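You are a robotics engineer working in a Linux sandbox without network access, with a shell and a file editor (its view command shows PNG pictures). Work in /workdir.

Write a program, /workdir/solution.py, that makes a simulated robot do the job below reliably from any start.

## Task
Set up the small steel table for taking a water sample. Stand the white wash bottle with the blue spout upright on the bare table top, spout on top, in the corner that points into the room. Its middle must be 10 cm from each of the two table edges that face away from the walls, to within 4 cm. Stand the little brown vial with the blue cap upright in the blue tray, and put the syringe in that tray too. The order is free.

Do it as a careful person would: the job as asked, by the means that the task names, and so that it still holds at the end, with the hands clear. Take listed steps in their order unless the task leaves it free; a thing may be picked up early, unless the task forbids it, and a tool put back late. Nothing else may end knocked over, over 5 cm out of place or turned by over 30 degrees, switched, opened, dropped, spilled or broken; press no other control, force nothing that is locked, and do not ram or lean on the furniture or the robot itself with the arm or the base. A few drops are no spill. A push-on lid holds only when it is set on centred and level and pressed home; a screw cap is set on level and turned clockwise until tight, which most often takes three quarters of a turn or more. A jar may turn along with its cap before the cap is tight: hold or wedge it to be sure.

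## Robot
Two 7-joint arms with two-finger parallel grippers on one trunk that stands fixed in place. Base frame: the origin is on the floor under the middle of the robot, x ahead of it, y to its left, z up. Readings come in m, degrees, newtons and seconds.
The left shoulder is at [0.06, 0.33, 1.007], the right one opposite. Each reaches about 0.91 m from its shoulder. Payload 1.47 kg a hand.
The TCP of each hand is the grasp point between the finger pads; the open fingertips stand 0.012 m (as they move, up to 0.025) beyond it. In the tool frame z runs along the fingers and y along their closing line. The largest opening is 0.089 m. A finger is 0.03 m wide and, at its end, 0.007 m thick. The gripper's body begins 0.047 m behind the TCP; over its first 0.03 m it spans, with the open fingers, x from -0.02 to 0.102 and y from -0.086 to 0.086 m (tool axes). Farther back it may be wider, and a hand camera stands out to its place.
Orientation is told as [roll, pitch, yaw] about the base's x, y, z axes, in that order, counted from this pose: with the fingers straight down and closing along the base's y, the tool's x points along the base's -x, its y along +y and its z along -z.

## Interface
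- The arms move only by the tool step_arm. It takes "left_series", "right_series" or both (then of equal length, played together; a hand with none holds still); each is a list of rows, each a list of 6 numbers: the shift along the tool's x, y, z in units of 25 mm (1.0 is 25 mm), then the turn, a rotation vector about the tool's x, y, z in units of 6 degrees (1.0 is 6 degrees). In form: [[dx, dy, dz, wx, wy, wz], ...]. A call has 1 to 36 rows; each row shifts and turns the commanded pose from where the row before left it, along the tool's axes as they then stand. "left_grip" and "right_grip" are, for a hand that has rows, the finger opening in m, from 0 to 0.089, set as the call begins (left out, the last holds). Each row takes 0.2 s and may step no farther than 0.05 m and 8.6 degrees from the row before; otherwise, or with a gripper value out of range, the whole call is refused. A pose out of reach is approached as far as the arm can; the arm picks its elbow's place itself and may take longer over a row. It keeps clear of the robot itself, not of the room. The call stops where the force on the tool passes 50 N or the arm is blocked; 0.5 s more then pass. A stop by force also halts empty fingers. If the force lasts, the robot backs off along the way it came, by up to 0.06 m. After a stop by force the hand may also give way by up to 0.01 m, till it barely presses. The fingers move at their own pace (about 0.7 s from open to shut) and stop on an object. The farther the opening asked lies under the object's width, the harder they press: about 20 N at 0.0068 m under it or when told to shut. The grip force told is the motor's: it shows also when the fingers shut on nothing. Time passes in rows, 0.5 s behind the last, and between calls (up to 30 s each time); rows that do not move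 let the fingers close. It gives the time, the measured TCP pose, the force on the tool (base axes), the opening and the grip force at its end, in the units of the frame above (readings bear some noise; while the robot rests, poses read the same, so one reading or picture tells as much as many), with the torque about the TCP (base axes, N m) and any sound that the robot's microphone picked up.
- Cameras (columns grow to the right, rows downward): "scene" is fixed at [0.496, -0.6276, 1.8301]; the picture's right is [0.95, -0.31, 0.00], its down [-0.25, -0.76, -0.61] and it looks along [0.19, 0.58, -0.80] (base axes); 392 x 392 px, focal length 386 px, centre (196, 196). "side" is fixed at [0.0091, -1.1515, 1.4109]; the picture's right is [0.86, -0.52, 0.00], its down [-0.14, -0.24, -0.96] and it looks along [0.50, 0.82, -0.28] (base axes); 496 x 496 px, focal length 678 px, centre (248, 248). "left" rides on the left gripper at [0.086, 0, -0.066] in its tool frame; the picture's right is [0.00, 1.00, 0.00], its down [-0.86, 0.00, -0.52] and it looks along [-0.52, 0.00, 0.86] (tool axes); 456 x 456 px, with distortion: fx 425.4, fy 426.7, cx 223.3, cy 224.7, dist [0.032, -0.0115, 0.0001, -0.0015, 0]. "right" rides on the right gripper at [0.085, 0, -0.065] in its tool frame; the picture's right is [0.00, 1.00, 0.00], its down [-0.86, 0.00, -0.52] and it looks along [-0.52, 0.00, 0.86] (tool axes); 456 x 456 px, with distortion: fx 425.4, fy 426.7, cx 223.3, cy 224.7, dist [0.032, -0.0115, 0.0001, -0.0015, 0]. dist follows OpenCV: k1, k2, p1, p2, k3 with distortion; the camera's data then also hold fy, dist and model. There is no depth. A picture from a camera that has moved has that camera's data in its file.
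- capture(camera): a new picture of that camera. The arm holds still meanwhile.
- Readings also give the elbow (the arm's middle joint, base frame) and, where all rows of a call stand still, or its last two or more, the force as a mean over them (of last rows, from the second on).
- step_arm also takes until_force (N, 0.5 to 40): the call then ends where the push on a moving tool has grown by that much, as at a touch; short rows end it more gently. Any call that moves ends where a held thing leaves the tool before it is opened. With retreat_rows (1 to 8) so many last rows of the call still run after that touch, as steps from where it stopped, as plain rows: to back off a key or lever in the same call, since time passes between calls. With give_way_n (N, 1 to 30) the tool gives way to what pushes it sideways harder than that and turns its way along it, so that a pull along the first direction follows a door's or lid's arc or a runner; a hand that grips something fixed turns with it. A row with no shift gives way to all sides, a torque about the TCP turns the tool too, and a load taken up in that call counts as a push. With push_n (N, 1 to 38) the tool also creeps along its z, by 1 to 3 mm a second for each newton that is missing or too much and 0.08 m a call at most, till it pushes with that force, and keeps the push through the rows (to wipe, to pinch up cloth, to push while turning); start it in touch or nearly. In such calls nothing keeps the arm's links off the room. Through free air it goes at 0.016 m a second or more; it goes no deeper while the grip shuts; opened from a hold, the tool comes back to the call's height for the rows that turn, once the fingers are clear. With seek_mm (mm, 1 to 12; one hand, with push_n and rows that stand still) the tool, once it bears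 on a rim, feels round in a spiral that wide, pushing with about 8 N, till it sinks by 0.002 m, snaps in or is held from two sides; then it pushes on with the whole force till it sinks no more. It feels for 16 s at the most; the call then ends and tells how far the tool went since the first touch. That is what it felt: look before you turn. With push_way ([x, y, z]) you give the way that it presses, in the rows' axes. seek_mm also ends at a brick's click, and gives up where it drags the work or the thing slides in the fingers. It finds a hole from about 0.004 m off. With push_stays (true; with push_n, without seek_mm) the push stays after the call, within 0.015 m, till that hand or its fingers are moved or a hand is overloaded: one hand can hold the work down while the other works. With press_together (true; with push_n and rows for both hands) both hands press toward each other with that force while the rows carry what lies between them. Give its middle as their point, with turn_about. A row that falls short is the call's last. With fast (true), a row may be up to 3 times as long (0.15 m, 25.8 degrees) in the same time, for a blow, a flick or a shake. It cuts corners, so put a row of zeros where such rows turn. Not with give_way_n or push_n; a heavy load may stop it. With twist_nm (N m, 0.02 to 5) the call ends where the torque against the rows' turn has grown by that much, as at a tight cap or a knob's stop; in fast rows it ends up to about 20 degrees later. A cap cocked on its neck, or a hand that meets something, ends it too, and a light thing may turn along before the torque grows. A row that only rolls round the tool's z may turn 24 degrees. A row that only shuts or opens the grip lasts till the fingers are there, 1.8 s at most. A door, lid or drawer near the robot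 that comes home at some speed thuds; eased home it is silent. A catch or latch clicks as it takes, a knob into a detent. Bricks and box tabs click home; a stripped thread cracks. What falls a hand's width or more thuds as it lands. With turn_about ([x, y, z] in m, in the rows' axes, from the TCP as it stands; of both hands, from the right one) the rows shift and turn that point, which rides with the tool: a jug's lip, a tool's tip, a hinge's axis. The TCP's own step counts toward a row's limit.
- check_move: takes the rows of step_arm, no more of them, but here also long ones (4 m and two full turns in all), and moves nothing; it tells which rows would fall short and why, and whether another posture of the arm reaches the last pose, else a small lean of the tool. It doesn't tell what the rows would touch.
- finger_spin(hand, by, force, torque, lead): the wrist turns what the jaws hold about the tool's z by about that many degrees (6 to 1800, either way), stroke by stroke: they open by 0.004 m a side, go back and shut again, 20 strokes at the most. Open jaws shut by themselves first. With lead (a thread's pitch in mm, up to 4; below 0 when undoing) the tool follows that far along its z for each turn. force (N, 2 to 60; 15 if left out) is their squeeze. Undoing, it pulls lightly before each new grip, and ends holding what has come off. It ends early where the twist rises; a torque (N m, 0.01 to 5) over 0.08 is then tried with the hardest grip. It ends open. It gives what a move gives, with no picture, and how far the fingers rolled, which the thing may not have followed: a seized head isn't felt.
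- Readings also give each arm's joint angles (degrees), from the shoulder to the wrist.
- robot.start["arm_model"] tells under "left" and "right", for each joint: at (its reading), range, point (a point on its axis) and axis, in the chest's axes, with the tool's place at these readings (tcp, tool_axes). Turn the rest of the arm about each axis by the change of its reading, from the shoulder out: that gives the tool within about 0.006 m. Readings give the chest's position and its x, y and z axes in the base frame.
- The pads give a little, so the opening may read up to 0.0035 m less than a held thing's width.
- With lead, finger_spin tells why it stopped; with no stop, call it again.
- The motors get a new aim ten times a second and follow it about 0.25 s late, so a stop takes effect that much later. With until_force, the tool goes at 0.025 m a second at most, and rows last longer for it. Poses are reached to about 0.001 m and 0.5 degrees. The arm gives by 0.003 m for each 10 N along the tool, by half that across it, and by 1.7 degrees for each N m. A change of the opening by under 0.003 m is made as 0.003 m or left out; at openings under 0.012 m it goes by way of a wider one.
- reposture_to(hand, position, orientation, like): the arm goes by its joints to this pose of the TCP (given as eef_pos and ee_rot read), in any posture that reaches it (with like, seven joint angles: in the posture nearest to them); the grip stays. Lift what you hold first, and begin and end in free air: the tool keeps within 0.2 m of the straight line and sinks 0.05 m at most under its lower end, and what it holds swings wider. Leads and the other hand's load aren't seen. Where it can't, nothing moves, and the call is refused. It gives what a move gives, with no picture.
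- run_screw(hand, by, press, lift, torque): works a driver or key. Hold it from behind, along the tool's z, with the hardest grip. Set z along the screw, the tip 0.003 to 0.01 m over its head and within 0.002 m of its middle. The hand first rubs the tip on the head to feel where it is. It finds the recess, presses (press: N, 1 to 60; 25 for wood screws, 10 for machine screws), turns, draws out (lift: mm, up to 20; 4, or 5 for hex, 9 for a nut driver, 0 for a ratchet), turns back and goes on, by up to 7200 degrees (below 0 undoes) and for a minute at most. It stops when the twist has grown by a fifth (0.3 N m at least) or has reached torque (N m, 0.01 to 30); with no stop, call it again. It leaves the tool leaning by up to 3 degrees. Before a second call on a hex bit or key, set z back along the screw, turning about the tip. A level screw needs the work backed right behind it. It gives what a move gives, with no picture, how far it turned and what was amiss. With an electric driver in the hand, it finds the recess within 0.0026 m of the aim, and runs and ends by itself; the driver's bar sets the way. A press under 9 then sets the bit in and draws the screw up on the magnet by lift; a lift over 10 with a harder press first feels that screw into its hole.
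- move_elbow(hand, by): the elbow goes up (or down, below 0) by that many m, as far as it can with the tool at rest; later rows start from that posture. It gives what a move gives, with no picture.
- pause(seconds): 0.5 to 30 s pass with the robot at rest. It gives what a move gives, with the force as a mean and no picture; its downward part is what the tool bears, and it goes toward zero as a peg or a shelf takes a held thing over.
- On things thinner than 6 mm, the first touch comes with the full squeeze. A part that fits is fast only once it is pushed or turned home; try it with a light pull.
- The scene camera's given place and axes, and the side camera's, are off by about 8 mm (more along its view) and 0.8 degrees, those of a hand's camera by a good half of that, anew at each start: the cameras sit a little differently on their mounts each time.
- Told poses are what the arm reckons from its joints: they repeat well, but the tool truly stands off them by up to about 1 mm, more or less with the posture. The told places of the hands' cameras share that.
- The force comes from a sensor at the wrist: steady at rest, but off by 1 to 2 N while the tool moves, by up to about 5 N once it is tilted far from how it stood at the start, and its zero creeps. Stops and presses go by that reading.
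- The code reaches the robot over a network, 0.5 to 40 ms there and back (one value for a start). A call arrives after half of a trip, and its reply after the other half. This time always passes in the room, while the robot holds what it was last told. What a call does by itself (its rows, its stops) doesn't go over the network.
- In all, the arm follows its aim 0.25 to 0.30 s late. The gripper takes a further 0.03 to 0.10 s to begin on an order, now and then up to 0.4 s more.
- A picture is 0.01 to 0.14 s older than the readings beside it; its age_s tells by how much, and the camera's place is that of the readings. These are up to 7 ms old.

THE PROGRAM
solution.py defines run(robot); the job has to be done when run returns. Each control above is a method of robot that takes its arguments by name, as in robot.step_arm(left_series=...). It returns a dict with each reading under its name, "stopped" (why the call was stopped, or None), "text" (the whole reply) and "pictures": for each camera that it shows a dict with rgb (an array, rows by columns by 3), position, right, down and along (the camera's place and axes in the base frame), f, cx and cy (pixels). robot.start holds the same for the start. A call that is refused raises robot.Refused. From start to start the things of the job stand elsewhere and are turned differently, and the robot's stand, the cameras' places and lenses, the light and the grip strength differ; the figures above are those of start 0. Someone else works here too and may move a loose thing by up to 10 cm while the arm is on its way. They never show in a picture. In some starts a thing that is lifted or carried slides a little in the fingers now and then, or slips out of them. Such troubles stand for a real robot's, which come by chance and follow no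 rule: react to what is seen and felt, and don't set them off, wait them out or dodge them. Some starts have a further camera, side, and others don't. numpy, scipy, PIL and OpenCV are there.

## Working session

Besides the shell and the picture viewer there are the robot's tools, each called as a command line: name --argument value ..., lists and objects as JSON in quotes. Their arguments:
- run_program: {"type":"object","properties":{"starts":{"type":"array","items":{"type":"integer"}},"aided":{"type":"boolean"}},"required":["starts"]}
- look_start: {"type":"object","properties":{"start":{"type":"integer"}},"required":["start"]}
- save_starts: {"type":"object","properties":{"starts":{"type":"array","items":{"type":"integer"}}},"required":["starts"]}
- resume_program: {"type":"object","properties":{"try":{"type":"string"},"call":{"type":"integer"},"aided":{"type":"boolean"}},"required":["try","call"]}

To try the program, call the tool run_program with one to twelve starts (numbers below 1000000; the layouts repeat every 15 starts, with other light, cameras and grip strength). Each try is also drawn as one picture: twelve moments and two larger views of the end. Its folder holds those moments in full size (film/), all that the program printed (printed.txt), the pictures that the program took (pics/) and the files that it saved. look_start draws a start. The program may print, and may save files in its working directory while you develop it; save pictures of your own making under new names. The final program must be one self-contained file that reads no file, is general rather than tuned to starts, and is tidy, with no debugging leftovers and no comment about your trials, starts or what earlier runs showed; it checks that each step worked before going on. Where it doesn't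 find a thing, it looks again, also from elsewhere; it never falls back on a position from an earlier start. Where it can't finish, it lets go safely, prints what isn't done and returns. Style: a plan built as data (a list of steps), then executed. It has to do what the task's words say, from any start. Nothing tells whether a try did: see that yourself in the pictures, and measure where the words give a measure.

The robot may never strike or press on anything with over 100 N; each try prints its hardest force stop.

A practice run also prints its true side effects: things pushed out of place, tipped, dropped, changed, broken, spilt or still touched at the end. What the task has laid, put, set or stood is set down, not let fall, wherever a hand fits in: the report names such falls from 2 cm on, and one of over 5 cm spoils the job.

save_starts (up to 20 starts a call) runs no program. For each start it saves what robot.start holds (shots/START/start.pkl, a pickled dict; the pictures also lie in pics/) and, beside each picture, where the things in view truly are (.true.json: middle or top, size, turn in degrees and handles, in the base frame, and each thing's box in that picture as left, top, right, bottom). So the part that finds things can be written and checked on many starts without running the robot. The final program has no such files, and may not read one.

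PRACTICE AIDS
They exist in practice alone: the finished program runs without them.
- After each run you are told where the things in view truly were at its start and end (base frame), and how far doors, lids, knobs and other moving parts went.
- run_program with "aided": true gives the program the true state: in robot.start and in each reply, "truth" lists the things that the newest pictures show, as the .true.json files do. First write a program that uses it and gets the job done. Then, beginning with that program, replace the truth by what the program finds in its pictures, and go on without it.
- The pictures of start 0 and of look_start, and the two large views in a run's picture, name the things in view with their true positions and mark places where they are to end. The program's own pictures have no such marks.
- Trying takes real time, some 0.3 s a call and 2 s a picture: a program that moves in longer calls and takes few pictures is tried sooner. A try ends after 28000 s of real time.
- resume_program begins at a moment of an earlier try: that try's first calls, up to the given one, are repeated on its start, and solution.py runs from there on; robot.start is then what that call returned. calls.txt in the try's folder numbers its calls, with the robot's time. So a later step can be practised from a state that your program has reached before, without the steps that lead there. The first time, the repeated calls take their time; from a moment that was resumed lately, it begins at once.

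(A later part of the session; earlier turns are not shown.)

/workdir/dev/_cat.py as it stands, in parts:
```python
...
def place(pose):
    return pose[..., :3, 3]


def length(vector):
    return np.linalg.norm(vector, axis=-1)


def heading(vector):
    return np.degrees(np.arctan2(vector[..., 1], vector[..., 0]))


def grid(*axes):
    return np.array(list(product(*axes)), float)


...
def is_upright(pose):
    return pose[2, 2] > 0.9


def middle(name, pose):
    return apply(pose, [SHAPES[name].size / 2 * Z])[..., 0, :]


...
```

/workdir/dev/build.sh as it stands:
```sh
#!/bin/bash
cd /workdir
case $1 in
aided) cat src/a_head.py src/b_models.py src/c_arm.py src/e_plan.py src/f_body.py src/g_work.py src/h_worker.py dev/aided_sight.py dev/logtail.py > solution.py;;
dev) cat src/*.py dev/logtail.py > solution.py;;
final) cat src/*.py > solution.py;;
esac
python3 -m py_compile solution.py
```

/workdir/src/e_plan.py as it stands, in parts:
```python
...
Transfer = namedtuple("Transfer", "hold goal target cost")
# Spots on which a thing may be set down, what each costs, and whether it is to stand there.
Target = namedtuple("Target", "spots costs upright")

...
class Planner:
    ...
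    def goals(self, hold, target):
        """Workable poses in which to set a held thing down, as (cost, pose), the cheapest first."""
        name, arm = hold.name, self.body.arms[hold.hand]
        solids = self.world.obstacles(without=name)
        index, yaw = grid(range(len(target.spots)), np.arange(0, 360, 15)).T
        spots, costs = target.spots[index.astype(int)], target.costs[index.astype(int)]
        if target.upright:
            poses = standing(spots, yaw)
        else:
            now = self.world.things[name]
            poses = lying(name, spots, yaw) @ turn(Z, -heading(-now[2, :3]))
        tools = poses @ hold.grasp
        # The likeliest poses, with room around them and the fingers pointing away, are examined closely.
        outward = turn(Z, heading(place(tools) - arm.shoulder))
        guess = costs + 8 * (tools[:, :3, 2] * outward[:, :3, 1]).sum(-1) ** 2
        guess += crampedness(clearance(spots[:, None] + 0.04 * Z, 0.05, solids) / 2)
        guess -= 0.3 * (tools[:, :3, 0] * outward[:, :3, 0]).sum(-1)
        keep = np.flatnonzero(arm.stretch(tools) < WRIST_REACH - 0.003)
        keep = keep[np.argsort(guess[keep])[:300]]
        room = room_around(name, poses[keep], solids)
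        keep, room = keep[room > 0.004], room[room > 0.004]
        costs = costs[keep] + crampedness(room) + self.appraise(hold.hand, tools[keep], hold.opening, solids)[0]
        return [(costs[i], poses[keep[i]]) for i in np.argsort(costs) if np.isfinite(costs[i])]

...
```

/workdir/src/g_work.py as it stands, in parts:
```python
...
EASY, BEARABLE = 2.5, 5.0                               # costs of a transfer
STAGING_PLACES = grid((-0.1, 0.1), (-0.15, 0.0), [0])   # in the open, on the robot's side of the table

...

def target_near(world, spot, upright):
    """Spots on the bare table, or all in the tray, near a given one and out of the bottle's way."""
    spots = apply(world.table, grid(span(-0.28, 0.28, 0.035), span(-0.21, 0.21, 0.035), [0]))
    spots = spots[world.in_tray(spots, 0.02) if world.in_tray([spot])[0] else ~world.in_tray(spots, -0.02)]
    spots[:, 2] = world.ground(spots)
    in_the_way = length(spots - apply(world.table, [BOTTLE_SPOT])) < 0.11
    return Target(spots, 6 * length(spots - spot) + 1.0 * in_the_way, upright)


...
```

```bash
cd /workdir && python3 - <<'E'
p='/workdir/src/e_plan.py'; s=open(p).read()
s=s.replace('''        index, yaw = grid(range(len(target.spots)), np.arange(0, 360, 15)).T
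        spots, costs = target.spots[index.astype(int)], target.costs[index.astype(int)]
''','''        index, yaw = grid(range(len(target.spots)), np.arange(0, 360, 15)).T
        spots, costs = target.spots[index.astype(int)], target.costs[index.astype(int)]
        if target.bearing is not None:
            costs = costs + 4 * np.sin(np.radians(yaw - target.bearing)) ** 2
''')
s=s.replace('''# Spots on which a thing may be set down, what each costs, and whether it is to stand there.
Target = namedtuple("Target", "spots costs upright")''','''# Spots on which a thing may be set down, what each costs, whether it is to stand there, or else which way it had best lie.
Target = namedtuple("Target", "spots costs upright bearing", defaults=[None])''')
open(p,'w').write(s)
p='/workdir/src/g_work.py'; s=open(p).read()
s=s.replace('''def target_near(world, spot, upright):
    """Spots on the bare table, or all in the tray, near a given one and out of the bottle's way."""
''','''def target_near(planner, spot, upright):
    """Spots near a given one and out of the bottle's way. What lies there is to point at an arm's shoulder."""
    world = planner.world
    shoulder = min((arm.shoulder for arm in planner.body.arms.values()), key=lambda at: length(at - spot))
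''').replace("1.0 * in_the_way, upright)","1.0 * in_the_way, upright, None if upright else heading(spot - shoulder))").replace("target_near(world, spot,","target_near(planner, spot,")
s=s.replace("grid((-0.1, 0.1), (-0.15, 0.0), [0])   #","grid((-0.12, 0.1), (-0.15, 0.0), [0])  #")
open(p,'w').write(s)
E
cat > dev/logtail.py <<'E'

# ---- dev logging
import pickle as _pk, traceback as _tb, time as _tm, sys as _sys
_out=open('debug.txt','w')
def _log(*a): print(*a,file=_out,flush=True)
_NAMES={'wash bottle':'bottle','sample vial':'vial','filter syringe':'syringe','blue parts tray':'tray','safety glasses':'glasses'}
class _Spy:
    def __init__(s,r): s.r=r; s.start=r.start; s.Refused=r.Refused; s.log=[('start',None,r.start)]; s.n=0; s.state=r.start; s.last={}
    def __getattr__(s,name):
        def f(**kw):
            s.n+=1
            out=getattr(s.r,name)(**kw)
            if name=='capture':
                out=dict(out); out['state']={k:v for k,v in s.state.items() if k not in('pictures','truth','text','arm_model')}; out['call']=s.n
                s.log.append((name,kw,out)); _log(f'    #{s.n} capture',kw['camera'])
                for t in out.get('truth',[]):
                    n=_NAMES.get(t['name']); key=(np.round(t.get('centre',t.get('top')),3).tolist(),t['yaw'],t.get('tilt'))
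                    if n and s.last.get(n)!=key: _log('         truth',n,*key); s.last[n]=key
            else:
                s.state=out
                h=kw.get('hand') or ('left' if 'left_series' in kw else 'right')
                s.log.append((name,{k:v for k,v in kw.items()},{k:v for k,v in out.items() if k not in ('pictures',)}))
                if name=='step_arm' and (h+'_grip' in kw or 'until_force' in kw) or out['stopped']:
                    _log(f"    #{s.n} t{out['time']} {h} {({k:v for k,v in kw.items() if 'series' not in k and k not in ('like','position','orientation')})} z {out[h+'_eef_pos'][2]} w {out[h+'_gripper_width']} g {out[h+'_finger_force']} F {out[h+'_wrist_force']} {(out['stopped'] or '')[:90]} {out.get('sound','')}")
            return out
        return f
def _wrap(cls,name,before=None,after=None):
    old=getattr(cls,name)
    def new(self,*a,**k):
        if before: before(self,*a,**k)
        try: r=old(self,*a,**k)
        except (Setback,NoWay) as e: _log('  !!',name,e); raise
        if after: after(self,r,*a,**k)
        return r
    setattr(cls,name,new)
def _found(self,r,name,views,*a):
    p=self.world.things.get(name)
    _log(f'      find {name} {len(views)}v {r:.2f}',*(() if p is None else (middle(name,p).round(3),'up' if is_upright(p) else 'lying',round(heading(p[:3,0 if is_upright(p) else 2])))))
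def _moving(self,t):
    h=t.hold; g=self.world.things[h.name]@h.grasp
    _log(f'TRANSFER {h.name} {h.hand} cost {t.cost:.1f} tilt {np.degrees(np.arccos(-g[2,2])):.0f} op {h.opening:.3f} el {h.elbow} to',middle(h.name,t.goal).round(3))
    print(h.name[0]+h.hand[0],end=' ')
_wrap(Sight,'find',None,_found); _wrap(Worker,'move_thing',_moving); _wrap(Worker,'survey',lambda s:_log('SURVEY'))
_wrap(Sight,'calibrate',None,lambda s,r,v:_log('  table',place(s.world.table).round(4),heading(s.world.table[:3,0]).round(2),len(v),'views',*[(place(m)*1000).round(1) for m in s.mounts.values()]))
_wrap(Worker,'feel_down',None,lambda s,r,*a:_log(f'   touch {r*1000:.1f} mm'))
_wrap(Worker,'rest')
_run=run
def run(robot):
    spy=_Spy(robot); t=_tm.time()
    try: _run(spy)
    except Exception: _tb.print_exc(file=_sys.stdout)
    finally: _pk.dump(spy.log,open('log.pkl','wb'))
    print('real',round(_tm.time()-t))
E
dev/build.sh dev; cd dev; (python3 plantest.py 12  > pt1.txt 2>&1 &); python3 plantest.py 1 > pt2.txt 2>&1; sleep 5; cat pt1.txt pt2.txt | cut -c1-130
```

```text
start 12  rest [array([0.285, 0.248, 1.307]), array([ 0.3  , -0.33 ,  1.307])]
   bottle  9      r c0.8 t10 tilt 80 op 0.076 el 0 lift 0.025 13 51 0 79 18 -31 -14 | 18 14 24 147 -3 -60 -5
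   syringe 28     l c6.8 t14 tilt 19 op 0.046 el -40 lift 0.096 24 42 -33 85 24 42 -56 | 30 54 -22 58 22 52 -67
   vial    117    l c0.9 t3 tilt 30 op 0.057 el 0 lift 0.099 8 22 0 100 25 78 -135 | 27 56 -23 57 27 41 -13
start 1  rest [array([0.285, 0.248, 1.307]), array([ 0.3  , -0.33 ,  1.307])]
   bottle  9      r c0.4 t4 tilt 70 op 0.076 el 0 lift 0.025 16 44 -28 87 -25 -21 41 | 63 5 -25 147 -10 -42 8
   syringe 173    l c1.4 t51 tilt 0 op 0.046 el 0 lift 0.096 4 49 -1 60 1 71 -34 | 41 48 -4 61 4 71 52
   syringe 117    l c2.7 t3 tilt 31 op 0.046 el -40 lift 0.096 76 35 -37 101 -7 29 71 | 21 58 -9 55 20 39 -7
   vial    117    l c2.2 t1 tilt 40 op 0.057 el 0 lift 0.099 10 36 -1 80 23 97 -148 | 30 60 -29 58 41 29 -21
```

run_program --starts '[3]' --aided true

```text
start 3: the program ran to its end; ended at 213 s after 117 calls; force stops 0; side effects: none; picture: runs/008_start3/film.png
truly, at the start (base frame, m): sample vial middle [0.705, -0.166, 0.88], turned 151.0 degrees; blue parts tray top [0.817, 0.099, 0.854], turned -37.0 degrees; filter syringe middle [0.464, -0.05, 0.861], turned -60.0 degrees; wash bottle middle [0.632, -0.251, 0.965], turned 167.0 degrees; service table top [0.75, -0.028, 0.85], turned 135.0 degrees
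truly, at the end (base frame, m): sample vial middle [0.849, 0.074, 0.884], turned 166.0 degrees; blue parts tray top [0.817, 0.099, 0.854], turned -37.0 degrees; filter syringe middle [0.796, 0.136, 0.865], turned 0.0 degrees; wash bottle middle [0.443, 0.019, 0.965], turned -161.0 degrees; service table top [0.75, -0.028, 0.85], turned 135.0 degrees; water polisher flush button middle [0.398, 0.426, 1.06], slid to -0.0 (shut 0.0, open 0.003); water polisher power switch middle [0.31, 0.509, 1.06], turned to 90.0 degrees (shut 0.0, open 90.0); water polisher feed valve middle [0.305, 0.475, 0.951], turned to 90.0 degrees (shut 0.0, open 90.0)
truly, parts that move: water polisher flush button slides from 0 (shut) to 3 (open) mm: -0 at the start, -0 to -0 on the way, -0 at the end; water polisher power switch turns from 0 (shut) to 90 (open) degrees: 90 at the start, 90 to 90 on the way, 90 at the end; water polisher feed valve turns from 0 (shut) to 90 (open) degrees: 90 at the start, 90 to 90 on the way, 90 at the end
sl vl br The table is set up.
real 336
```

```bash
cd /workdir && cut -c1-150 runs/008_start3/debug.txt | grep -v capture
```

```text
SURVEY
    #3 t5.7 left {'left_grip': 0.089} z 1.3065 w 0.0888 g 0.0 F [0.3, 0.3, -0.3]  
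    #6 t10.7 right {'right_grip': 0.089} z 1.307 w 0.0888 g 0.1 F [0.1, 0.0, -0.1]  
         truth vial [0.705, -0.166, 0.88] 151.0 0
         truth tray [0.817, 0.099, 0.854] -37.0 None
         truth syringe [0.464, -0.05, 0.861] -60.0 0
         truth bottle [0.632, -0.251, 0.965] 167.0 0
    #17 t23.3 left {'left_grip': 0.089} z 1.3066 w 0.0888 g 0.1 F [0.1, 0.2, -0.2]  
         truth glasses [0.951, -0.174, 0.872] 135.0 0
  table [ 0.7515 -0.0289  0.85  ] -44.68 6 views [-5.6 -2.3 -6.3] [-8.7  1.1 14.7]
      find tray 6v 0.78 [0.817 0.097 0.85 ] up 144
      find bottle 6v 0.79 [ 0.64  -0.254  0.965] up 162
      find glasses 6v 0.81 [ 0.952 -0.174  0.85 ] up -45
      find syringe 6v 0.63 [ 0.465 -0.053  0.861] lying -58
      find vial 6v 0.69 [ 0.708 -0.166  0.88 ] up 0
    #27 t62.2 right {'right_grip': 0.089} z 1.3074 w 0.0888 g 0.0 F [0.1, -0.3, -0.3]  
TRANSFER syringe left cost 0.3 tilt 20 op 0.046 el 0.0 to [0.795 0.135 0.865]
    #28 t68.6 left {'left_grip': 0.046} z 1.3065 w 0.0463 g 0.0 F [0.1, 0.2, -0.3]  
      find syringe 1v 0.83 [ 0.465 -0.051  0.861] lying -60
      find syringe 1v 0.79 [ 0.464 -0.05   0.861] lying -60
      find syringe 1v 0.75 [ 0.464 -0.05   0.861] lying -60
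    #36 t79.2 left {'until_force': 6.0} z 0.8799 w 0.0463 g 0.0 F [0.1, -0.1, -0.3]  
      find syringe 1v 0.82 [ 0.464 -0.049  0.861] lying -60
    #38 t80.5 left {'left_grip': 0.0} z 0.8797 w 0.0161 g 20.9 F [0.4, 0.0, -0.5]  
         truth syringe [0.796, 0.137, 0.959] 1.0 0
    #42 t93.5 left {'until_force': 6.0} z 0.9087 w 0.0161 g 21.3 F [0.8, 0.3, -0.5]  
    #43 t98.3 left {'until_force': 3.0} z 0.8841 w 0.0161 g 21.3 F [0.5, 0.4, -0.1] stopped in row 21 (left hand): the force on the tool changed by as
   touch 0.5 mm
    #44 t99.5 left {'left_grip': 0.046} z 0.8841 w 0.0461 g 0.1 F [0.7, 0.3, -0.6]  
         truth syringe [0.796, 0.136, 0.865] 0.0 0
      find syringe 1v 0.68 [0.796 0.136 0.865] lying 2
    #50 t109.2 left {'left_grip': 0.089} z 1.3069 w 0.0888 g 0.0 F [0.2, -0.1, -0.6]  
TRANSFER vial left cost 0.6 tilt 40 op 0.057 el 0.0 to [0.85  0.074 0.884]
    #51 t112.2 left {'left_grip': 0.056999999999999995} z 1.3069 w 0.0569 g 0.1 F [0.3, -0.1, -0.6]  
      find vial 1v 0.69 [ 0.704 -0.167  0.88 ] up 0
      find vial 1v 0.75 [ 0.705 -0.167  0.88 ] up 0
      find vial 1v 0.74 [ 0.705 -0.166  0.88 ] up 0
    #60 t123.5 left {'until_force': 6.0} z 0.8999 w 0.0569 g 0.1 F [0.5, 0.1, -1.5]  
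      find vial 1v 0.62 [ 0.705 -0.165  0.88 ] up 0
    #62 t124.8 left {'left_grip': 0.0} z 0.8999 w 0.0264 g 20.8 F [0.5, -0.2, -1.0]  
         truth vial [0.849, 0.074, 0.979] 166.0 1
    #66 t136.0 left {'until_force': 6.0} z 0.9284 w 0.0264 g 21.2 F [0.8, 0.1, -1.8]  
    #67 t140.9 left {'until_force': 3.0} z 0.9041 w 0.0264 g 20.8 F [0.7, 0.1, -0.6] stopped in row 22 (left hand): the force on the tool changed by a
   touch -0.3 mm
    #68 t142.0 left {'left_grip': 0.056999999999999995} z 0.9041 w 0.0571 g 0.2 F [0.6, 0.2, -1.3]  
         truth vial [0.849, 0.074, 0.884] 166.0 0
      find vial 1v 0.58 [0.849 0.073 0.884] up 15
    #74 t150.8 left {'left_grip': 0.089} z 1.3072 w 0.0888 g 0.0 F [0.2, -0.4, -0.4]  
TRANSFER bottle right cost 0.6 tilt 80 op 0.076 el 0.0 to [0.447 0.019 0.965]
    #75 t153.2 right {'right_grip': 0.076} z 1.3073 w 0.0761 g 0.0 F [-0.2, -0.5, -0.2]  
      find bottle 1v 0.83 [ 0.637 -0.252  0.965] up 173
      find bottle 1v 0.87 [ 0.638 -0.253  0.965] up 167
    #83 t164.2 right {'until_force': 6.0} z 1.0174 w 0.0761 g 0.0 F [0.2, -0.3, -0.3]  
      find bottle 1v 0.83 [ 0.636 -0.252  0.965] up 167
    #85 t166.1 right {'right_grip': 0.0} z 1.0173 w 0.0451 g 21.0 F [0.4, -0.3, -0.2]  
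         truth bottle [0.443, 0.018, 0.989] -161.0 1
    #89 t176.9 right {'until_force': 3.0} z 1.0178 w 0.0451 g 20.7 F [0.3, -0.4, -3.5] stopped in row 20 (right hand): the force on the tool changed b
   touch 0.6 mm
    #90 t178.1 right {'right_grip': 0.076} z 1.0178 w 0.0756 g 0.0 F [0.3, -0.2, -0.2]  
         truth bottle [0.443, 0.019, 0.965] -161.0 0
      find bottle 1v 0.83 [0.447 0.02  0.965] up -163
    #97 t188.9 right {'right_grip': 0.089} z 1.307 w 0.0888 g 0.0 F [-0.3, -0.1, -0.1]  
SURVEY
    #107 t199.2 left {'left_grip': 0.089} z 1.3069 w 0.0888 g 0.0 F [0.0, -0.3, -0.6]  
  table [ 0.7509 -0.0288  0.85  ] -44.71 6 views [-5.8 -2.9 -5.9] [-8.5  0.9 14.2]
      find tray 6v 0.78 [0.823 0.1   0.85 ] up 144
      find bottle 6v 0.78 [0.447 0.019 0.965] up -160
      find glasses 6v 0.75 [ 0.952 -0.173  0.85 ] up -45
      find syringe 6v 0.58 [0.797 0.137 0.865] lying 0
      find vial 6v 0.57 [0.85  0.074 0.884] up 15
    #117 t212.8 right {'right_grip': 0.089} z 1.3067 w 0.0888 g 0.1 F [0.1, -0.4, -0.4]  
```

run_program --starts '[105,106,107,109,110,112,113,114,116,117,118,119]' --aided true

```text
start 105: the program ran to its end; ended at 14 s after 8 calls; force stops 0; side effects: none; picture: runs/009_start105/film.png
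truly, at the start (base frame, m): sample vial middle [0.616, -0.151, 0.88], turned 45.0 degrees; blue parts tray top [0.816, -0.033, 0.854], turned 48.0 degrees; filter syringe middle [0.575, 0.06, 0.861], turned 74.0 degrees; wash bottle middle [0.645, -0.225, 0.965], turned -37.0 degrees; service table top [0.785, -0.064, 0.85], turned 135.0 degrees; water polisher flush button middle [0.433, 0.391, 1.06], slid to -0.0 (shut 0.0, open 0.003); water polisher power switch middle [0.346, 0.473, 1.06], turned to 90.0 degrees (shut 0.0, open 90.0); water polisher feed valve middle [0.341, 0.44, 0.951], turned to 90.0 degrees (shut 0.0, open 90.0)
truly, at the end (base frame, m): sample vial middle [0.616, -0.151, 0.88], turned 45.0 degrees; blue parts tray top [0.816, -0.033, 0.854], turned 48.0 degrees; filter syringe middle [0.575, 0.06, 0.861], turned 74.0 degrees; wash bottle middle [0.645, -0.225, 0.965], turned -37.0 degrees; service table top [0.785, -0.064, 0.85], turned 135.0 degrees; water polisher flush button middle [0.433, 0.391, 1.06], slid to -0.0 (shut 0.0, open 0.003); water polisher power switch middle [0.346, 0.473, 1.06], turned to 90.0 degrees (shut 0.0, open 90.0); water polisher feed valve middle [0.341, 0.44, 0.951], turned to 90.0 degrees (shut 0.0, open 90.0)
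truly, parts that move: water polisher flush button slides from 0 (shut) to 3 (open) mm: -0 at the start, -0 to -0 on the way, -0 at the end; water polisher power switch turns from 0 (shut) to 90 (open) degrees: 90 at the start, 90 to 90 on the way, 90 at the end; water polisher feed valve turns from 0 (shut) to 90 (open) degrees: 90 at the start, 90 to 90 on the way, 90 at the end
Traceback (most recent call last):
  File "solution.py", line 1670, in run
    try: _run(spy)
         ~~~~^^^^^
  File "solution.py", line 1616, in run
    worker.work(PLAN)
    ~~~~~~~~~~~^^^^^^
  File "solution.py", line 1597, in work
    self.survey()
    ~~~~~~~~~~~^^
  File "solution.py", line 1651, in new
    try: r=old(self,*a,**k)
           ~~~^^^^^^^^^^^^^
  File "solution.py", line 1470, in survey
    views = self.look_from(SURVEY)
  File "solution.py", line 1463, in look_from
    views.append(self.sight.view(hand))
                 ~~~~~~~~~~~~~~~^^^^^^
  File "solution.py", line 798, in view
    view = HandView(self.body.picture(hand), hand, self.body.tool(hand), self.body.opening(hand))
                    ~~~~~~~~~~~~~~~~~^^^^^^
  File "solution.py", line 1309, in picture
    return self.robot.capture(camera=camera)["pictures"][camera]
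           ~~~~~~~~~~~~~~~~~~^^^^^^^^^^^^^^^
  File "solution.py", line 1637, in f
    n=_NAMES.get(t['name']); key=(np.round(t.get('centre',t.get('top')),3).tolist(),t['yaw'],t.get('tilt'))
                                                                                    ~^^^^^^^
KeyError: 'yaw'
real 22

start 106: the program ran to its end; ended at 16 s after 12 calls; force stops 0; side effects: none; picture: runs/009_start106/film.png
truly, at the start (base frame, m): sample vial middle [0.525, 0.15, 0.88], turned 27.0 degrees; blue parts tray top [0.894, 0.118, 0.854], turned 32.0 degrees; filter syringe middle [0.735, 0.286, 0.861], turned 142.0 degrees; wash bottle middle [0.867, -0.333, 0.965], turned 102.0 degrees; service table top [0.785, 0.007, 0.85], turned 135.0 degrees; water polisher flush button middle [0.433, 0.462, 1.06], slid to -0.0 (shut 0.0, open 0.003); water polisher power switch middle [0.346, 0.544, 1.06], turned to 90.0 degrees (shut 0.0, open 90.0); water polisher feed valve middle [0.341, 0.51, 0.951], turned to 90.0 degrees (shut 0.0, open 90.0)
truly, at the end (base frame, m): sample vial middle [0.525, 0.15, 0.88], turned 27.0 degrees; blue parts tray top [0.894, 0.118, 0.854], turned 32.0 degrees; filter syringe middle [0.735, 0.286, 0.861], turned 142.0 degrees; wash bottle middle [0.867, -0.333, 0.965], turned 102.0 degrees; service table top [0.785, 0.007, 0.85], turned 135.0 degrees; parts tray middle [0.894, 0.118, 0.885], turned 32.0 degrees; water polisher flush button middle [0.433, 0.462, 1.06], slid to -0.0 (shut 0.0, open 0.003)
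truly, parts that move: water polisher flush button slides from 0 (shut) to 3 (open) mm: -0 at the start, -0 to -0 on the way, -0 at the end; water polisher power switch turns from 0 (shut) to 90 (open) degrees: 90 at the start, 90 to 90 on the way, 90 at the end; water polisher feed valve turns from 0 (shut) to 90 (open) degrees: 90 at the start, 90 to 90 on the way, 90 at the end
Traceback (most recent call last):
  File "solution.py", line 1670, in run
    try: _run(spy)
         ~~~~^^^^^
  File "solution.py", line 1616, in run
    worker.work(PLAN)
    ~~~~~~~~~~~^^^^^^
  File "solution.py", line 1597, in work
    self.survey()
    ~~~~~~~~~~~^^
  File "solution.py", line 1651, in new
    try: r=old(self,*a,**k)
           ~~~^^^^^^^^^^^^^
  File "solution.py", line 1470, in survey
    views = self.look_from(SURVEY)
  File "solution.py", line 1463, in look_from
    views.append(self.sight.view(hand))
                 ~~~~~~~~~~~~~~~^^^^^^
  File "solution.py", line 798, in view
    view = HandView(self.body.picture(hand), hand, self.body.tool(hand), self.body.opening(hand))
                    ~~~~~~~~~~~~~~~~~^^^^^^
  File "solution.py", line 1309, in picture
    return self.robot.capture(camera=camera)["pictures"][camera]
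           ~~~~~~~~~~~~~~~~~~^^^^^^^^^^^^^^^
  File "solution.py", line 1637, in f
    n=_NAMES.get(t['name']); key=(np.round(t.get('centre',t.get('top')),3).tolist(),t['yaw'],t.get('tilt'))
                                                                                    ~^^^^^^^
KeyError: 'yaw'
real 27

start 107: the program ran to its end; ended at 13 s after 8 calls; force stops 0; side effects: none; picture: runs/009_start107/film.png
truly, at the start (base frame, m): sample vial middle [0.49, -0.105, 0.88], turned 97.0 degrees; blue parts tray top [0.788, 0.009, 0.854], turned 23.0 degrees; filter syringe middle [0.627, 0.159, 0.861], turned 57.0 degrees; wash bottle middle [0.7, -0.23, 0.965], turned -42.0 degrees; service table top [0.75, -0.028, 0.85], turned 135.0 degrees; water polisher flush button middle [0.398, 0.426, 1.06], slid to -0.0 (shut 0.0, open 0.003); water polisher power switch middle [0.31, 0.509, 1.06], turned to 90.0 degrees (shut 0.0, open 90.0); water polisher feed valve middle [0.305, 0.475, 0.951], turned to 90.0 degrees (shut 0.0, open 90.0)
truly, at the end (base frame, m): sample vial middle [0.49, -0.105, 0.88], turned 97.0 degrees; blue parts tray top [0.788, 0.009, 0.854], turned 23.0 degrees; filter syringe middle [0.627, 0.159, 0.861], turned 57.0 degrees; wash bottle middle [0.7, -0.23, 0.965], turned -42.0 degrees; service table top [0.75, -0.028, 0.85], turned 135.0 degrees; water polisher flush button middle [0.398, 0.426, 1.06], slid to -0.0 (shut 0.0, open 0.003)
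truly, parts that move: water polisher flush button slides from 0 (shut) to 3 (open) mm: -0 at the start, -0 to -0 on the way, -0 at the end; water polisher power switch turns from 0 (shut) to 90 (open) degrees: 90 at the start, 90 to 90 on the way, 90 at the end; water polisher feed valve turns from 0 (shut) to 90 (open) degrees: 90 at the start, 90 to 90 on the way, 90 at the end
Traceback (most recent call last):
  File "solution.py", line 1670, in run
    try: _run(spy)
         ~~~~^^^^^
  File "solution.py", line 1616, in run
    worker.work(PLAN)
    ~~~~~~~~~~~^^^^^^
  File "solution.py", line 1597, in work
    self.survey()
    ~~~~~~~~~~~^^
  File "solution.py", line 1651, in new
    try: r=old(self,*a,**k)
           ~~~^^^^^^^^^^^^^
  File "solution.py", line 1470, in survey
    views = self.look_from(SURVEY)
  File "solution.py", line 1463, in look_from
    views.append(self.sight.view(hand))
                 ~~~~~~~~~~~~~~~^^^^^^
  File "solution.py", line 798, in view
    view = HandView(self.body.picture(hand), hand, self.body.tool(hand), self.body.opening(hand))
                    ~~~~~~~~~~~~~~~~~^^^^^^
  File "solution.py", line 1309, in picture
    return self.robot.capture(camera=camera)["pictures"][camera]
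           ~~~~~~~~~~~~~~~~~~^^^^^^^^^^^^^^^
  File "solution.py", line 1637, in f
    n=_NAMES.get(t['name']); key=(np.round(t.get('centre',t.get('top')),3).tolist(),t['yaw'],t.get('tilt'))
                                                                                    ~^^^^^^^
KeyError: 'yaw'
real 20

start 109: the program ran to its end; ended at 15 s after 10 calls; force stops 0; side effects: none; picture: runs/009_start109/film.png
truly, at the start (base frame, m): sample vial middle [0.504, 0.063, 0.88], turned 113.0 degrees; blue parts tray top [0.811, 0.036, 0.854], turned 45.0 degrees; filter syringe middle [0.545, -0.025, 0.861], turned 50.0 degrees; wash bottle middle [0.831, -0.396, 0.965], turned -60.0 degrees; service table top [0.75, -0.099, 0.85], turned 135.0 degrees; water polisher flush button middle [0.398, 0.355, 1.06], slid to -0.0 (shut 0.0, open 0.003); water polisher power switch middle [0.31, 0.438, 1.06], turned to 90.0 degrees (shut 0.0, open 90.0); water polisher feed valve middle [0.305, 0.404, 0.951], turned to 90.0 degrees (shut 0.0, open 90.0)
truly, at the end (base frame, m): sample vial middle [0.504, 0.063, 0.88], turned 113.0 degrees; blue parts tray top [0.811, 0.036, 0.854], turned 45.0 degrees; filter syringe middle [0.545, -0.025, 0.861], turned 50.0 degrees; wash bottle middle [0.831, -0.396, 0.965], turned -60.0 degrees; service table top [0.75, -0.099, 0.85], turned 135.0 degrees; water polisher flush button middle [0.398, 0.355, 1.06], slid to -0.0 (shut 0.0, open 0.003); water polisher power switch middle [0.31, 0.438, 1.06], turned to 90.0 degrees (shut 0.0, open 90.0); water polisher feed valve middle [0.305, 0.404, 0.951], turned to 90.0 degrees (shut 0.0, open 90.0)
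truly, parts that move: water polisher flush button slides from 0 (shut) to 3 (open) mm: -0 at the start, -0 to -0 on the way, -0 at the end; water polisher power switch turns from 0 (shut) to 90 (open) degrees: 90 at the start, 90 to 90 on the way, 90 at the end; water polisher feed valve turns from 0 (shut) to 90 (open) degrees: 90 at the start, 90 to 90 on the way, 90 at the end
Traceback (most recent call last):
  File "solution.py", line 1670, in run
    try: _run(spy)
         ~~~~^^^^^
  File "solution.py", line 1616, in run
    worker.work(PLAN)
    ~~~~~~~~~~~^^^^^^
  File "solution.py", line 1597, in work
    self.survey()
    ~~~~~~~~~~~^^
  File "solution.py", line 1651, in new
    try: r=old(self,*a,**k)
           ~~~^^^^^^^^^^^^^
  File "solution.py", line 1470, in survey
    views = self.look_from(SURVEY)
  File "solution.py", line 1463, in look_from
    views.append(self.sight.view(hand))
                 ~~~~~~~~~~~~~~~^^^^^^
  File "solution.py", line 798, in view
    view = HandView(self.body.picture(hand), hand, self.body.tool(hand), self.body.opening(hand))
                    ~~~~~~~~~~~~~~~~~^^^^^^
  File "solution.py", line 1309, in picture
    return self.robot.capture(camera=camera)["pictures"][camera]
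           ~~~~~~~~~~~~~~~~~~^^^^^^^^^^^^^^^
  File "solution.py", line 1637, in f
    n=_NAMES.get(t['name']); key=(np.round(t.get('centre',t.get('top')),3).tolist(),t['yaw'],t.get('tilt'))
                                                                                    ~^^^^^^^
KeyError: 'yaw'
real 24

start 110: the program ran to its end; ended at 14 s after 10 calls; force stops 0; side effects: none; picture: runs/009_start110/film.png
truly, at the start (base frame, m): sample vial middle [0.606, 0.054, 0.88], turned -56.0 degrees; blue parts tray top [0.846, 0.151, 0.854], turned 58.0 degrees; filter syringe middle [0.672, 0.291, 0.861], turned -63.0 degrees; wash bottle middle [0.839, -0.339, 0.965], turned -106.0 degrees; service table top [0.785, 0.007, 0.85], turned 135.0 degrees; water polisher flush button middle [0.433, 0.462, 1.06], slid to -0.0 (shut 0.0, open 0.003); water polisher power switch middle [0.346, 0.544, 1.06], turned to 90.0 degrees (shut 0.0, open 90.0); water polisher feed valve middle [0.341, 0.51, 0.951], turned to 90.0 degrees (shut 0.0, open 90.0)
truly, at the end (base frame, m): sample vial middle [0.606, 0.054, 0.88], turned -56.0 degrees; blue parts tray top [0.846, 0.151, 0.854], turned 58.0 degrees; filter syringe middle [0.672, 0.291, 0.861], turned -63.0 degrees; wash bottle middle [0.839, -0.339, 0.965], turned -106.0 degrees; service table top [0.785, 0.007, 0.85], turned 135.0 degrees; water polisher flush button middle [0.433, 0.462, 1.06], slid to -0.0 (shut 0.0, open 0.003); parts tray middle [0.846, 0.151, 0.885], turned 58.0 degrees
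truly, parts that move: water polisher flush button slides from 0 (shut) to 3 (open) mm: -0 at the start, -0 to -0 on the way, -0 at the end; water polisher power switch turns from 0 (shut) to 90 (open) degrees: 90 at the start, 90 to 90 on the way, 90 at the end; water polisher feed valve turns from 0 (shut) to 90 (open) degrees: 90 at the start, 90 to 90 on the way, 90 at the end
Traceback (most recent call last):
  File "solution.py", line 1670, in run
    try: _run(spy)
         ~~~~^^^^^
  File "solution.py", line 1616, in run
    worker.work(PLAN)
    ~~~~~~~~~~~^^^^^^
  File "solution.py", line 1597, in work
    self.survey()
    ~~~~~~~~~~~^^
  File "solution.py", line 1651, in new
    try: r=old(self,*a,**k)
           ~~~^^^^^^^^^^^^^
  File "solution.py", line 1470, in survey
    views = self.look_from(SURVEY)
  File "solution.py", line 1463, in look_from
    views.append(self.sight.view(hand))
                 ~~~~~~~~~~~~~~~^^^^^^
  File "solution.py", line 798, in view
    view = HandView(self.body.picture(hand), hand, self.body.tool(hand), self.body.opening(hand))
                    ~~~~~~~~~~~~~~~~~^^^^^^
  File "solution.py", line 1309, in picture
    return self.robot.capture(camera=camera)["pictures"][camera]
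           ~~~~~~~~~~~~~~~~~~^^^^^^^^^^^^^^^
  File "solution.py", line 1637, in f
    n=_NAMES.get(t['name']); key=(np.round(t.get('centre',t.get('top')),3).tolist(),t['yaw'],t.get('tilt'))
                                                                                    ~^^^^^^^
KeyError: 'yaw'
real 24

start 112: the program ran to its end; ended at 14 s after 10 calls; force stops 0; side effects: none; picture: runs/009_start112/film.png
truly, at the start (base frame, m): sample vial middle [0.553, -0.191, 0.88], turned -94.0 degrees; blue parts tray top [0.669, -0.02, 0.854], turned -137.0 degrees; filter syringe middle [0.551, 0.179, 0.861], turned 122.0 degrees; wash bottle middle [0.841, -0.172, 0.965], turned -84.0 degrees; service table top [0.75, -0.028, 0.85], turned 135.0 degrees; water polisher flush button middle [0.398, 0.426, 1.06], slid to -0.0 (shut 0.0, open 0.003)
truly, at the end (base frame, m): sample vial middle [0.553, -0.191, 0.88], turned -94.0 degrees; blue parts tray top [0.669, -0.02, 0.854], turned -137.0 degrees; filter syringe middle [0.551, 0.179, 0.861], turned 122.0 degrees; wash bottle middle [0.841, -0.172, 0.965], turned -84.0 degrees; service table top [0.75, -0.028, 0.85], turned 135.0 degrees; parts tray middle [0.669, -0.02, 0.885], turned -137.0 degrees; water polisher flush button middle [0.398, 0.426, 1.06], slid to -0.0 (shut 0.0, open 0.003)
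truly, parts that move: water polisher flush button slides from 0 (shut) to 3 (open) mm: -0 at the start, -0 to -0 on the way, -0 at the end; water polisher feed valve turns from 0 (shut) to 90 (open) degrees: 90 at the start, 90 to 90 on the way, 90 at the end
Traceback (most recent call last):
  File "solution.py", line 1670, in run
    try: _run(spy)
         ~~~~^^^^^
  File "solution.py", line 1616, in run
    worker.work(PLAN)
    ~~~~~~~~~~~^^^^^^
  File "solution.py", line 1597, in work
    self.survey()
    ~~~~~~~~~~~^^
  File "solution.py", line 1651, in new
    try: r=old(self,*a,**k)
           ~~~^^^^^^^^^^^^^
  File "solution.py", line 1470, in survey
    views = self.look_from(SURVEY)
  File "solution.py", line 1463, in look_from
    views.append(self.sight.view(hand))
                 ~~~~~~~~~~~~~~~^^^^^^
  File "solution.py", line 798, in view
    view = HandView(self.body.picture(hand), hand, self.body.tool(hand), self.body.opening(hand))
                    ~~~~~~~~~~~~~~~~~^^^^^^
  File "solution.py", line 1309, in picture
    return self.robot.capture(camera=camera)["pictures"][camera]
           ~~~~~~~~~~~~~~~~~~^^^^^^^^^^^^^^^
  File "solution.py", line 1637, in f
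    n=_NAMES.get(t['name']); key=(np.round(t.get('centre',t.get('top')),3).tolist(),t['yaw'],t.get('tilt'))
                                                                                    ~^^^^^^^
KeyError: 'yaw'
real 24

start 113: the program ran to its end; ended at 14 s after 9 calls; force stops 0; side effects: none; picture: runs/009_start113/film.png
truly, at the start (base frame, m): sample vial middle [0.552, -0.139, 0.88], turned -139.0 degrees; blue parts tray top [0.817, 0.076, 0.854], turned 42.0 degrees; filter syringe middle [0.436, -0.089, 0.861], turned 167.0 degrees; wash bottle middle [0.845, -0.431, 0.965], turned 137.0 degrees; service table top [0.75, -0.099, 0.85], turned 135.0 degrees; water polisher feed valve middle [0.305, 0.404, 0.951], turned to 90.0 degrees (shut 0.0, open 90.0)
truly, at the end (base frame, m): sample vial middle [0.552, -0.139, 0.88], turned -139.0 degrees; blue parts tray top [0.817, 0.076, 0.854], turned 42.0 degrees; filter syringe middle [0.436, -0.089, 0.861], turned 167.0 degrees; wash bottle middle [0.845, -0.431, 0.965], turned 137.0 degrees; service table top [0.75, -0.099, 0.85], turned 135.0 degrees; water polisher power switch middle [0.31, 0.438, 1.06], turned to 90.0 degrees (shut 0.0, open 90.0); water polisher feed valve middle [0.305, 0.404, 0.951], turned to 90.0 degrees (shut 0.0, open 90.0)
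truly, parts that move: water polisher feed valve turns from 0 (shut) to 90 (open) degrees: 90 at the start, 90 to 90 on the way, 90 at the end; water polisher power switch turns from 0 (shut) to 90 (open) degrees: 90 at the start, 90 to 90 on the way, 90 at the end
Traceback (most recent call last):
  File "solution.py", line 1670, in run
    try: _run(spy)
         ~~~~^^^^^
  File "solution.py", line 1616, in run
    worker.work(PLAN)
    ~~~~~~~~~~~^^^^^^
  File "solution.py", line 1597, in work
    self.survey()
    ~~~~~~~~~~~^^
  File "solution.py", line 1651, in new
    try: r=old(self,*a,**k)
           ~~~^^^^^^^^^^^^^
  File "solution.py", line 1470, in survey
    views = self.look_from(SURVEY)
  File "solution.py", line 1463, in look_from
    views.append(self.sight.view(hand))
                 ~~~~~~~~~~~~~~~^^^^^^
  File "solution.py", line 798, in view
    view = HandView(self.body.picture(hand), hand, self.body.tool(hand), self.body.opening(hand))
                    ~~~~~~~~~~~~~~~~~^^^^^^
  File "solution.py", line 1309, in picture
    return self.robot.capture(camera=camera)["pictures"][camera]
           ~~~~~~~~~~~~~~~~~~^^^^^^^^^^^^^^^
  File "solution.py", line 1637, in f
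    n=_NAMES.get(t['name']); key=(np.round(t.get('centre',t.get('top')),3).tolist(),t['yaw'],t.get('tilt'))
                                                                                    ~^^^^^^^
KeyError: 'yaw'
real 22

start 114: the program ran to its end; ended at 15 s after 10 calls; force stops 0; side effects: none; picture: runs/009_start114/film.png
truly, at the start (base frame, m): sample vial middle [0.347, -0.256, 0.88], turned 80.0 degrees; blue parts tray top [0.555, -0.486, 0.854], turned 99.0 degrees; filter syringe middle [0.75, -0.277, 0.861], turned 130.0 degrees; wash bottle middle [0.27, -0.508, 0.965], turned 172.0 degrees; service table top [0.51, -0.55, 0.85], turned 90.0 degrees; water polisher power switch middle [0.579, 0.14, 1.06], turned to 90.0 degrees (shut 0.0, open 90.0); water polisher feed valve middle [0.552, 0.12, 0.951], turned to 90.0 degrees (shut 0.0, open 90.0); parts tray middle [0.555, -0.486, 0.885], turned 99.0 degrees
truly, at the end (base frame, m): sample vial middle [0.347, -0.256, 0.88], turned 80.0 degrees; blue parts tray top [0.555, -0.486, 0.854], turned 99.0 degrees; filter syringe middle [0.75, -0.277, 0.861], turned 130.0 degrees; wash bottle middle [0.27, -0.508, 0.965], turned 172.0 degrees; service table top [0.51, -0.55, 0.85], turned 90.0 degrees; water polisher door middle [0.583, 0.336, 1.062], turned to 0.0 degrees (shut 0.0, open 110.0); water polisher power switch middle [0.579, 0.14, 1.06], turned to 90.0 degrees (shut 0.0, open 90.0); parts tray middle [0.555, -0.486, 0.885], turned 99.0 degrees
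truly, parts that move: water polisher power switch turns from 0 (shut) to 90 (open) degrees: 90 at the start, 90 to 90 on the way, 90 at the end; water polisher feed valve turns from 0 (shut) to 90 (open) degrees: 90 at the start, 90 to 90 on the way, 90 at the end; water polisher door turns from 0 (shut) to 110 (open) degrees: 0 at the start, 0 to 0 on the way, 0 at the end
Traceback (most recent call last):
  File "solution.py", line 1670, in run
    try: _run(spy)
         ~~~~^^^^^
  File "solution.py", line 1616, in run
    worker.work(PLAN)
    ~~~~~~~~~~~^^^^^^
  File "solution.py", line 1597, in work
    self.survey()
    ~~~~~~~~~~~^^
  File "solution.py", line 1651, in new
    try: r=old(self,*a,**k)
           ~~~^^^^^^^^^^^^^
  File "solution.py", line 1470, in survey
    views = self.look_from(SURVEY)
  File "solution.py", line 1463, in look_from
    views.append(self.sight.view(hand))
                 ~~~~~~~~~~~~~~~^^^^^^
  File "solution.py", line 798, in view
    view = HandView(self.body.picture(hand), hand, self.body.tool(hand), self.body.opening(hand))
                    ~~~~~~~~~~~~~~~~~^^^^^^
  File "solution.py", line 1309, in picture
    return self.robot.capture(camera=camera)["pictures"][camera]
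           ~~~~~~~~~~~~~~~~~~^^^^^^^^^^^^^^^
  File "solution.py", line 1637, in f
    n=_NAMES.get(t['name']); key=(np.round(t.get('centre',t.get('top')),3).tolist(),t['yaw'],t.get('tilt'))
                                                                                    ~^^^^^^^
KeyError: 'yaw'
real 25

start 116: the program ran to its end; ended at 13 s after 8 calls; force stops 0; side effects: none; picture: runs/009_start116/film.png
truly, at the start (base frame, m): sample vial middle [0.469, 0.033, 0.88], turned -40.0 degrees; blue parts tray top [0.783, 0.127, 0.854], turned -152.0 degrees; filter syringe middle [0.669, 0.307, 0.861], turned -92.0 degrees; wash bottle middle [0.847, -0.359, 0.965], turned -111.0 degrees; service table top [0.75, -0.028, 0.85], turned 135.0 degrees; water polisher flush button middle [0.398, 0.426, 1.06], slid to -0.0 (shut 0.0, open 0.003); water polisher power switch middle [0.31, 0.509, 1.06], turned to 90.0 degrees (shut 0.0, open 90.0); water polisher feed valve middle [0.305, 0.475, 0.951], turned to 90.0 degrees (shut 0.0, open 90.0)
truly, at the end (base frame, m): sample vial middle [0.469, 0.033, 0.88], turned -40.0 degrees; blue parts tray top [0.783, 0.127, 0.854], turned -152.0 degrees; filter syringe middle [0.669, 0.307, 0.861], turned -92.0 degrees; wash bottle middle [0.847, -0.359, 0.965], turned -111.0 degrees; service table top [0.75, -0.028, 0.85], turned 135.0 degrees; water polisher flush button middle [0.398, 0.426, 1.06], slid to -0.0 (shut 0.0, open 0.003)
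truly, parts that move: water polisher flush button slides from 0 (shut) to 3 (open) mm: -0 at the start, -0 to -0 on the way, -0 at the end; water polisher power switch turns from 0 (shut) to 90 (open) degrees: 90 at the start, 90 to 90 on the way, 90 at the end; water polisher feed valve turns from 0 (shut) to 90 (open) degrees: 90 at the start, 90 to 90 on the way, 90 at the end
Traceback (most recent call last):
  File "solution.py", line 1670, in run
    try: _run(spy)
         ~~~~^^^^^
  File "solution.py", line 1616, in run
    worker.work(PLAN)
    ~~~~~~~~~~~^^^^^^
  File "solution.py", line 1597, in work
    self.survey()
    ~~~~~~~~~~~^^
  File "solution.py", line 1651, in new
    try: r=old(self,*a,**k)
           ~~~^^^^^^^^^^^^^
  File "solution.py", line 1470, in survey
    views = self.look_from(SURVEY)
  File "solution.py", line 1463, in look_from
    views.append(self.sight.view(hand))
                 ~~~~~~~~~~~~~~~^^^^^^
  File "solution.py", line 798, in view
    view = HandView(self.body.picture(hand), hand, self.body.tool(hand), self.body.opening(hand))
                    ~~~~~~~~~~~~~~~~~^^^^^^
  File "solution.py", line 1309, in picture
    return self.robot.capture(camera=camera)["pictures"][camera]
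           ~~~~~~~~~~~~~~~~~~^^^^^^^^^^^^^^^
  File "solution.py", line 1637, in f
    n=_NAMES.get(t['name']); key=(np.round(t.get('centre',t.get('top')),3).tolist(),t['yaw'],t.get('tilt'))
                                                                                    ~^^^^^^^
KeyError: 'yaw'
real 20

start 117: the program ran to its end; ended at 13 s after 8 calls; force stops 0; side effects: none; picture: runs/009_start117/film.png
truly, at the start (base frame, m): sample vial middle [0.529, 0.165, 0.88], turned 1.0 degrees; blue parts tray top [0.827, 0.115, 0.854], turned 45.0 degrees; filter syringe middle [0.749, 0.369, 0.861], turned 139.0 degrees; wash bottle middle [0.882, -0.21, 0.965], turned -177.0 degrees; service table top [0.785, 0.007, 0.85], turned 135.0 degrees; water polisher flush button middle [0.433, 0.462, 1.06], slid to -0.0 (shut 0.0, open 0.003); water polisher power switch middle [0.346, 0.544, 1.06], turned to 90.0 degrees (shut 0.0, open 90.0)
truly, at the end (base frame, m): sample vial middle [0.529, 0.165, 0.88], turned 1.0 degrees; blue parts tray top [0.827, 0.115, 0.854], turned 45.0 degrees; filter syringe middle [0.749, 0.369, 0.861], turned 139.0 degrees; wash bottle middle [0.882, -0.21, 0.965], turned -177.0 degrees; service table top [0.785, 0.007, 0.85], turned 135.0 degrees; water polisher flush button middle [0.433, 0.462, 1.06], slid to -0.0 (shut 0.0, open 0.003)
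truly, parts that move: water polisher flush button slides from 0 (shut) to 3 (open) mm: -0 at the start, -0 to -0 on the way, -0 at the end; water polisher power switch turns from 0 (shut) to 90 (open) degrees: 90 at the start, 90 to 90 on the way, 90 at the end
Traceback (most recent call last):
  File "solution.py", line 1670, in run
    try: _run(spy)
         ~~~~^^^^^
  File "solution.py", line 1616, in run
    worker.work(PLAN)
    ~~~~~~~~~~~^^^^^^
  File "solution.py", line 1597, in work
    self.survey()
    ~~~~~~~~~~~^^
  File "solution.py", line 1651, in new
    try: r=old(self,*a,**k)
           ~~~^^^^^^^^^^^^^
  File "solution.py", line 1470, in survey
    views = self.look_from(SURVEY)
  File "solution.py", line 1463, in look_from
    views.append(self.sight.view(hand))
                 ~~~~~~~~~~~~~~~^^^^^^
  File "solution.py", line 798, in view
    view = HandView(self.body.picture(hand), hand, self.body.tool(hand), self.body.opening(hand))
                    ~~~~~~~~~~~~~~~~~^^^^^^
  File "solution.py", line 1309, in picture
    return self.robot.capture(camera=camera)["pictures"][camera]
           ~~~~~~~~~~~~~~~~~~^^^^^^^^^^^^^^^
  File "solution.py", line 1637, in f
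    n=_NAMES.get(t['name']); key=(np.round(t.get('centre',t.get('top')),3).tolist(),t['yaw'],t.get('tilt'))
                                                                                    ~^^^^^^^
KeyError: 'yaw'
real 21

start 118: the program ran to its end; ended at 12 s after 8 calls; force stops 0; side effects: none; picture: runs/009_start118/film.png
truly, at the start (base frame, m): sample vial middle [0.576, -0.004, 0.88], turned -118.0 degrees; blue parts tray top [0.81, 0.132, 0.854], turned -121.0 degrees; filter syringe middle [0.631, 0.287, 0.861], turned 165.0 degrees; wash bottle middle [0.53, -0.134, 0.965], turned -126.0 degrees; service table top [0.75, -0.028, 0.85], turned 135.0 degrees; water polisher flush button middle [0.398, 0.426, 1.06], slid to -0.0 (shut 0.0, open 0.003); water polisher power switch middle [0.31, 0.509, 1.06], turned to 90.0 degrees (shut 0.0, open 90.0); water polisher feed valve middle [0.305, 0.475, 0.951], turned to 90.0 degrees (shut 0.0, open 90.0)
truly, at the end (base frame, m): sample vial middle [0.576, -0.004, 0.88], turned -118.0 degrees; blue parts tray top [0.81, 0.132, 0.854], turned -121.0 degrees; filter syringe middle [0.631, 0.287, 0.861], turned 165.0 degrees; wash bottle middle [0.53, -0.134, 0.965], turned -126.0 degrees; service table top [0.75, -0.028, 0.85], turned 135.0 degrees; water polisher flush button middle [0.398, 0.426, 1.06], slid to -0.0 (shut 0.0, open 0.003)
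truly, parts that move: water polisher flush button slides from 0 (shut) to 3 (open) mm: -0 at the start, -0 to -0 on the way, -0 at the end; water polisher power switch turns from 0 (shut) to 90 (open) degrees: 90 at the start, 90 to 90 on the way, 90 at the end; water polisher feed valve turns from 0 (shut) to 90 (open) degrees: 90 at the start, 90 to 90 on the way, 90 at the end
Traceback (most recent call last):
  File "solution.py", line 1670, in run
    try: _run(spy)
         ~~~~^^^^^
  File "solution.py", line 1616, in run
    worker.work(PLAN)
    ~~~~~~~~~~~^^^^^^
  File "solution.py", line 1597, in work
    self.survey()
    ~~~~~~~~~~~^^
  File "solution.py", line 1651, in new
    try: r=old(self,*a,**k)
           ~~~^^^^^^^^^^^^^
  File "solution.py", line 1470, in survey
    views = self.look_from(SURVEY)
  File "solution.py", line 1463, in look_from
    views.append(self.sight.view(hand))
                 ~~~~~~~~~~~~~~~^^^^^^
  File "solution.py", line 798, in view
    view = HandView(self.body.picture(hand), hand, self.body.tool(hand), self.body.opening(hand))
                    ~~~~~~~~~~~~~~~~~^^^^^^
  File "solution.py", line 1309, in picture
    return self.robot.capture(camera=camera)["pictures"][camera]
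           ~~~~~~~~~~~~~~~~~~^^^^^^^^^^^^^^^
  File "solution.py", line 1637, in f
    n=_NAMES.get(t['name']); key=(np.round(t.get('centre',t.get('top')),3).tolist(),t['yaw'],t.get('tilt'))
                                                                                    ~^^^^^^^
KeyError: 'yaw'
real 20

start 119: the program ran to its end; ended at 12 s after 8 calls; force stops 0; side effects: none; picture: runs/009_start119/film.png
truly, at the start (base frame, m): sample vial middle [0.711, -0.077, 0.88], turned 142.0 degrees; blue parts tray top [0.865, 0.041, 0.854], turned 36.0 degrees; filter syringe middle [0.684, 0.257, 0.861], turned 20.0 degrees; wash bottle middle [0.619, -0.086, 0.965], turned 46.0 degrees; service table top [0.785, -0.064, 0.85], turned 135.0 degrees; water polisher power switch middle [0.346, 0.473, 1.06], turned to 90.0 degrees (shut 0.0, open 90.0); water polisher feed valve middle [0.341, 0.44, 0.951], turned to 90.0 degrees (shut 0.0, open 90.0)
truly, at the end (base frame, m): sample vial middle [0.711, -0.077, 0.88], turned 142.0 degrees; blue parts tray top [0.865, 0.041, 0.854], turned 36.0 degrees; filter syringe middle [0.684, 0.257, 0.861], turned 20.0 degrees; wash bottle middle [0.619, -0.086, 0.965], turned 46.0 degrees; service table top [0.785, -0.064, 0.85], turned 135.0 degrees; water polisher power switch middle [0.346, 0.473, 1.06], turned to 90.0 degrees (shut 0.0, open 90.0); water polisher feed valve middle [0.341, 0.44, 0.951], turned to 90.0 degrees (shut 0.0, open 90.0)
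truly, parts that move: water polisher power switch turns from 0 (shut) to 90 (open) degrees: 90 at the start, 90 to 90 on the way, 90 at the end; water polisher feed valve turns from 0 (shut) to 90 (open) degrees: 90 at the start, 90 to 90 on the way, 90 at the end
Traceback (most recent call last):
  File "solution.py", line 1670, in run
    try: _run(spy)
         ~~~~^^^^^
  File "solution.py", line 1616, in run
    worker.work(PLAN)
    ~~~~~~~~~~~^^^^^^
  File "solution.py", line 1597, in work
    self.survey()
    ~~~~~~~~~~~^^
  File "solution.py", line 1651, in new
    try: r=old(self,*a,**k)
           ~~~^^^^^^^^^^^^^
  File "solution.py", line 1470, in survey
    views = self.look_from(SURVEY)
  File "solution.py", line 1463, in look_from
    views.append(self.sight.view(hand))
                 ~~~~~~~~~~~~~~~^^^^^^
  File "solution.py", line 798, in view
    view = HandView(self.body.picture(hand), hand, self.body.tool(hand), self.body.opening(hand))
                    ~~~~~~~~~~~~~~~~~^^^^^^
  File "solution.py", line 1309, in picture
    return self.robot.capture(camera=camera)["pictures"][camera]
           ~~~~~~~~~~~~~~~~~~^^^^^^^^^^^^^^^
  File "solution.py", line 1637, in f
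    n=_NAMES.get(t['name']); key=(np.round(t.get('centre',t.get('top')),3).tolist(),t['yaw'],t.get('tilt'))
                                                                                    ~^^^^^^^
KeyError: 'yaw'
real 20
```

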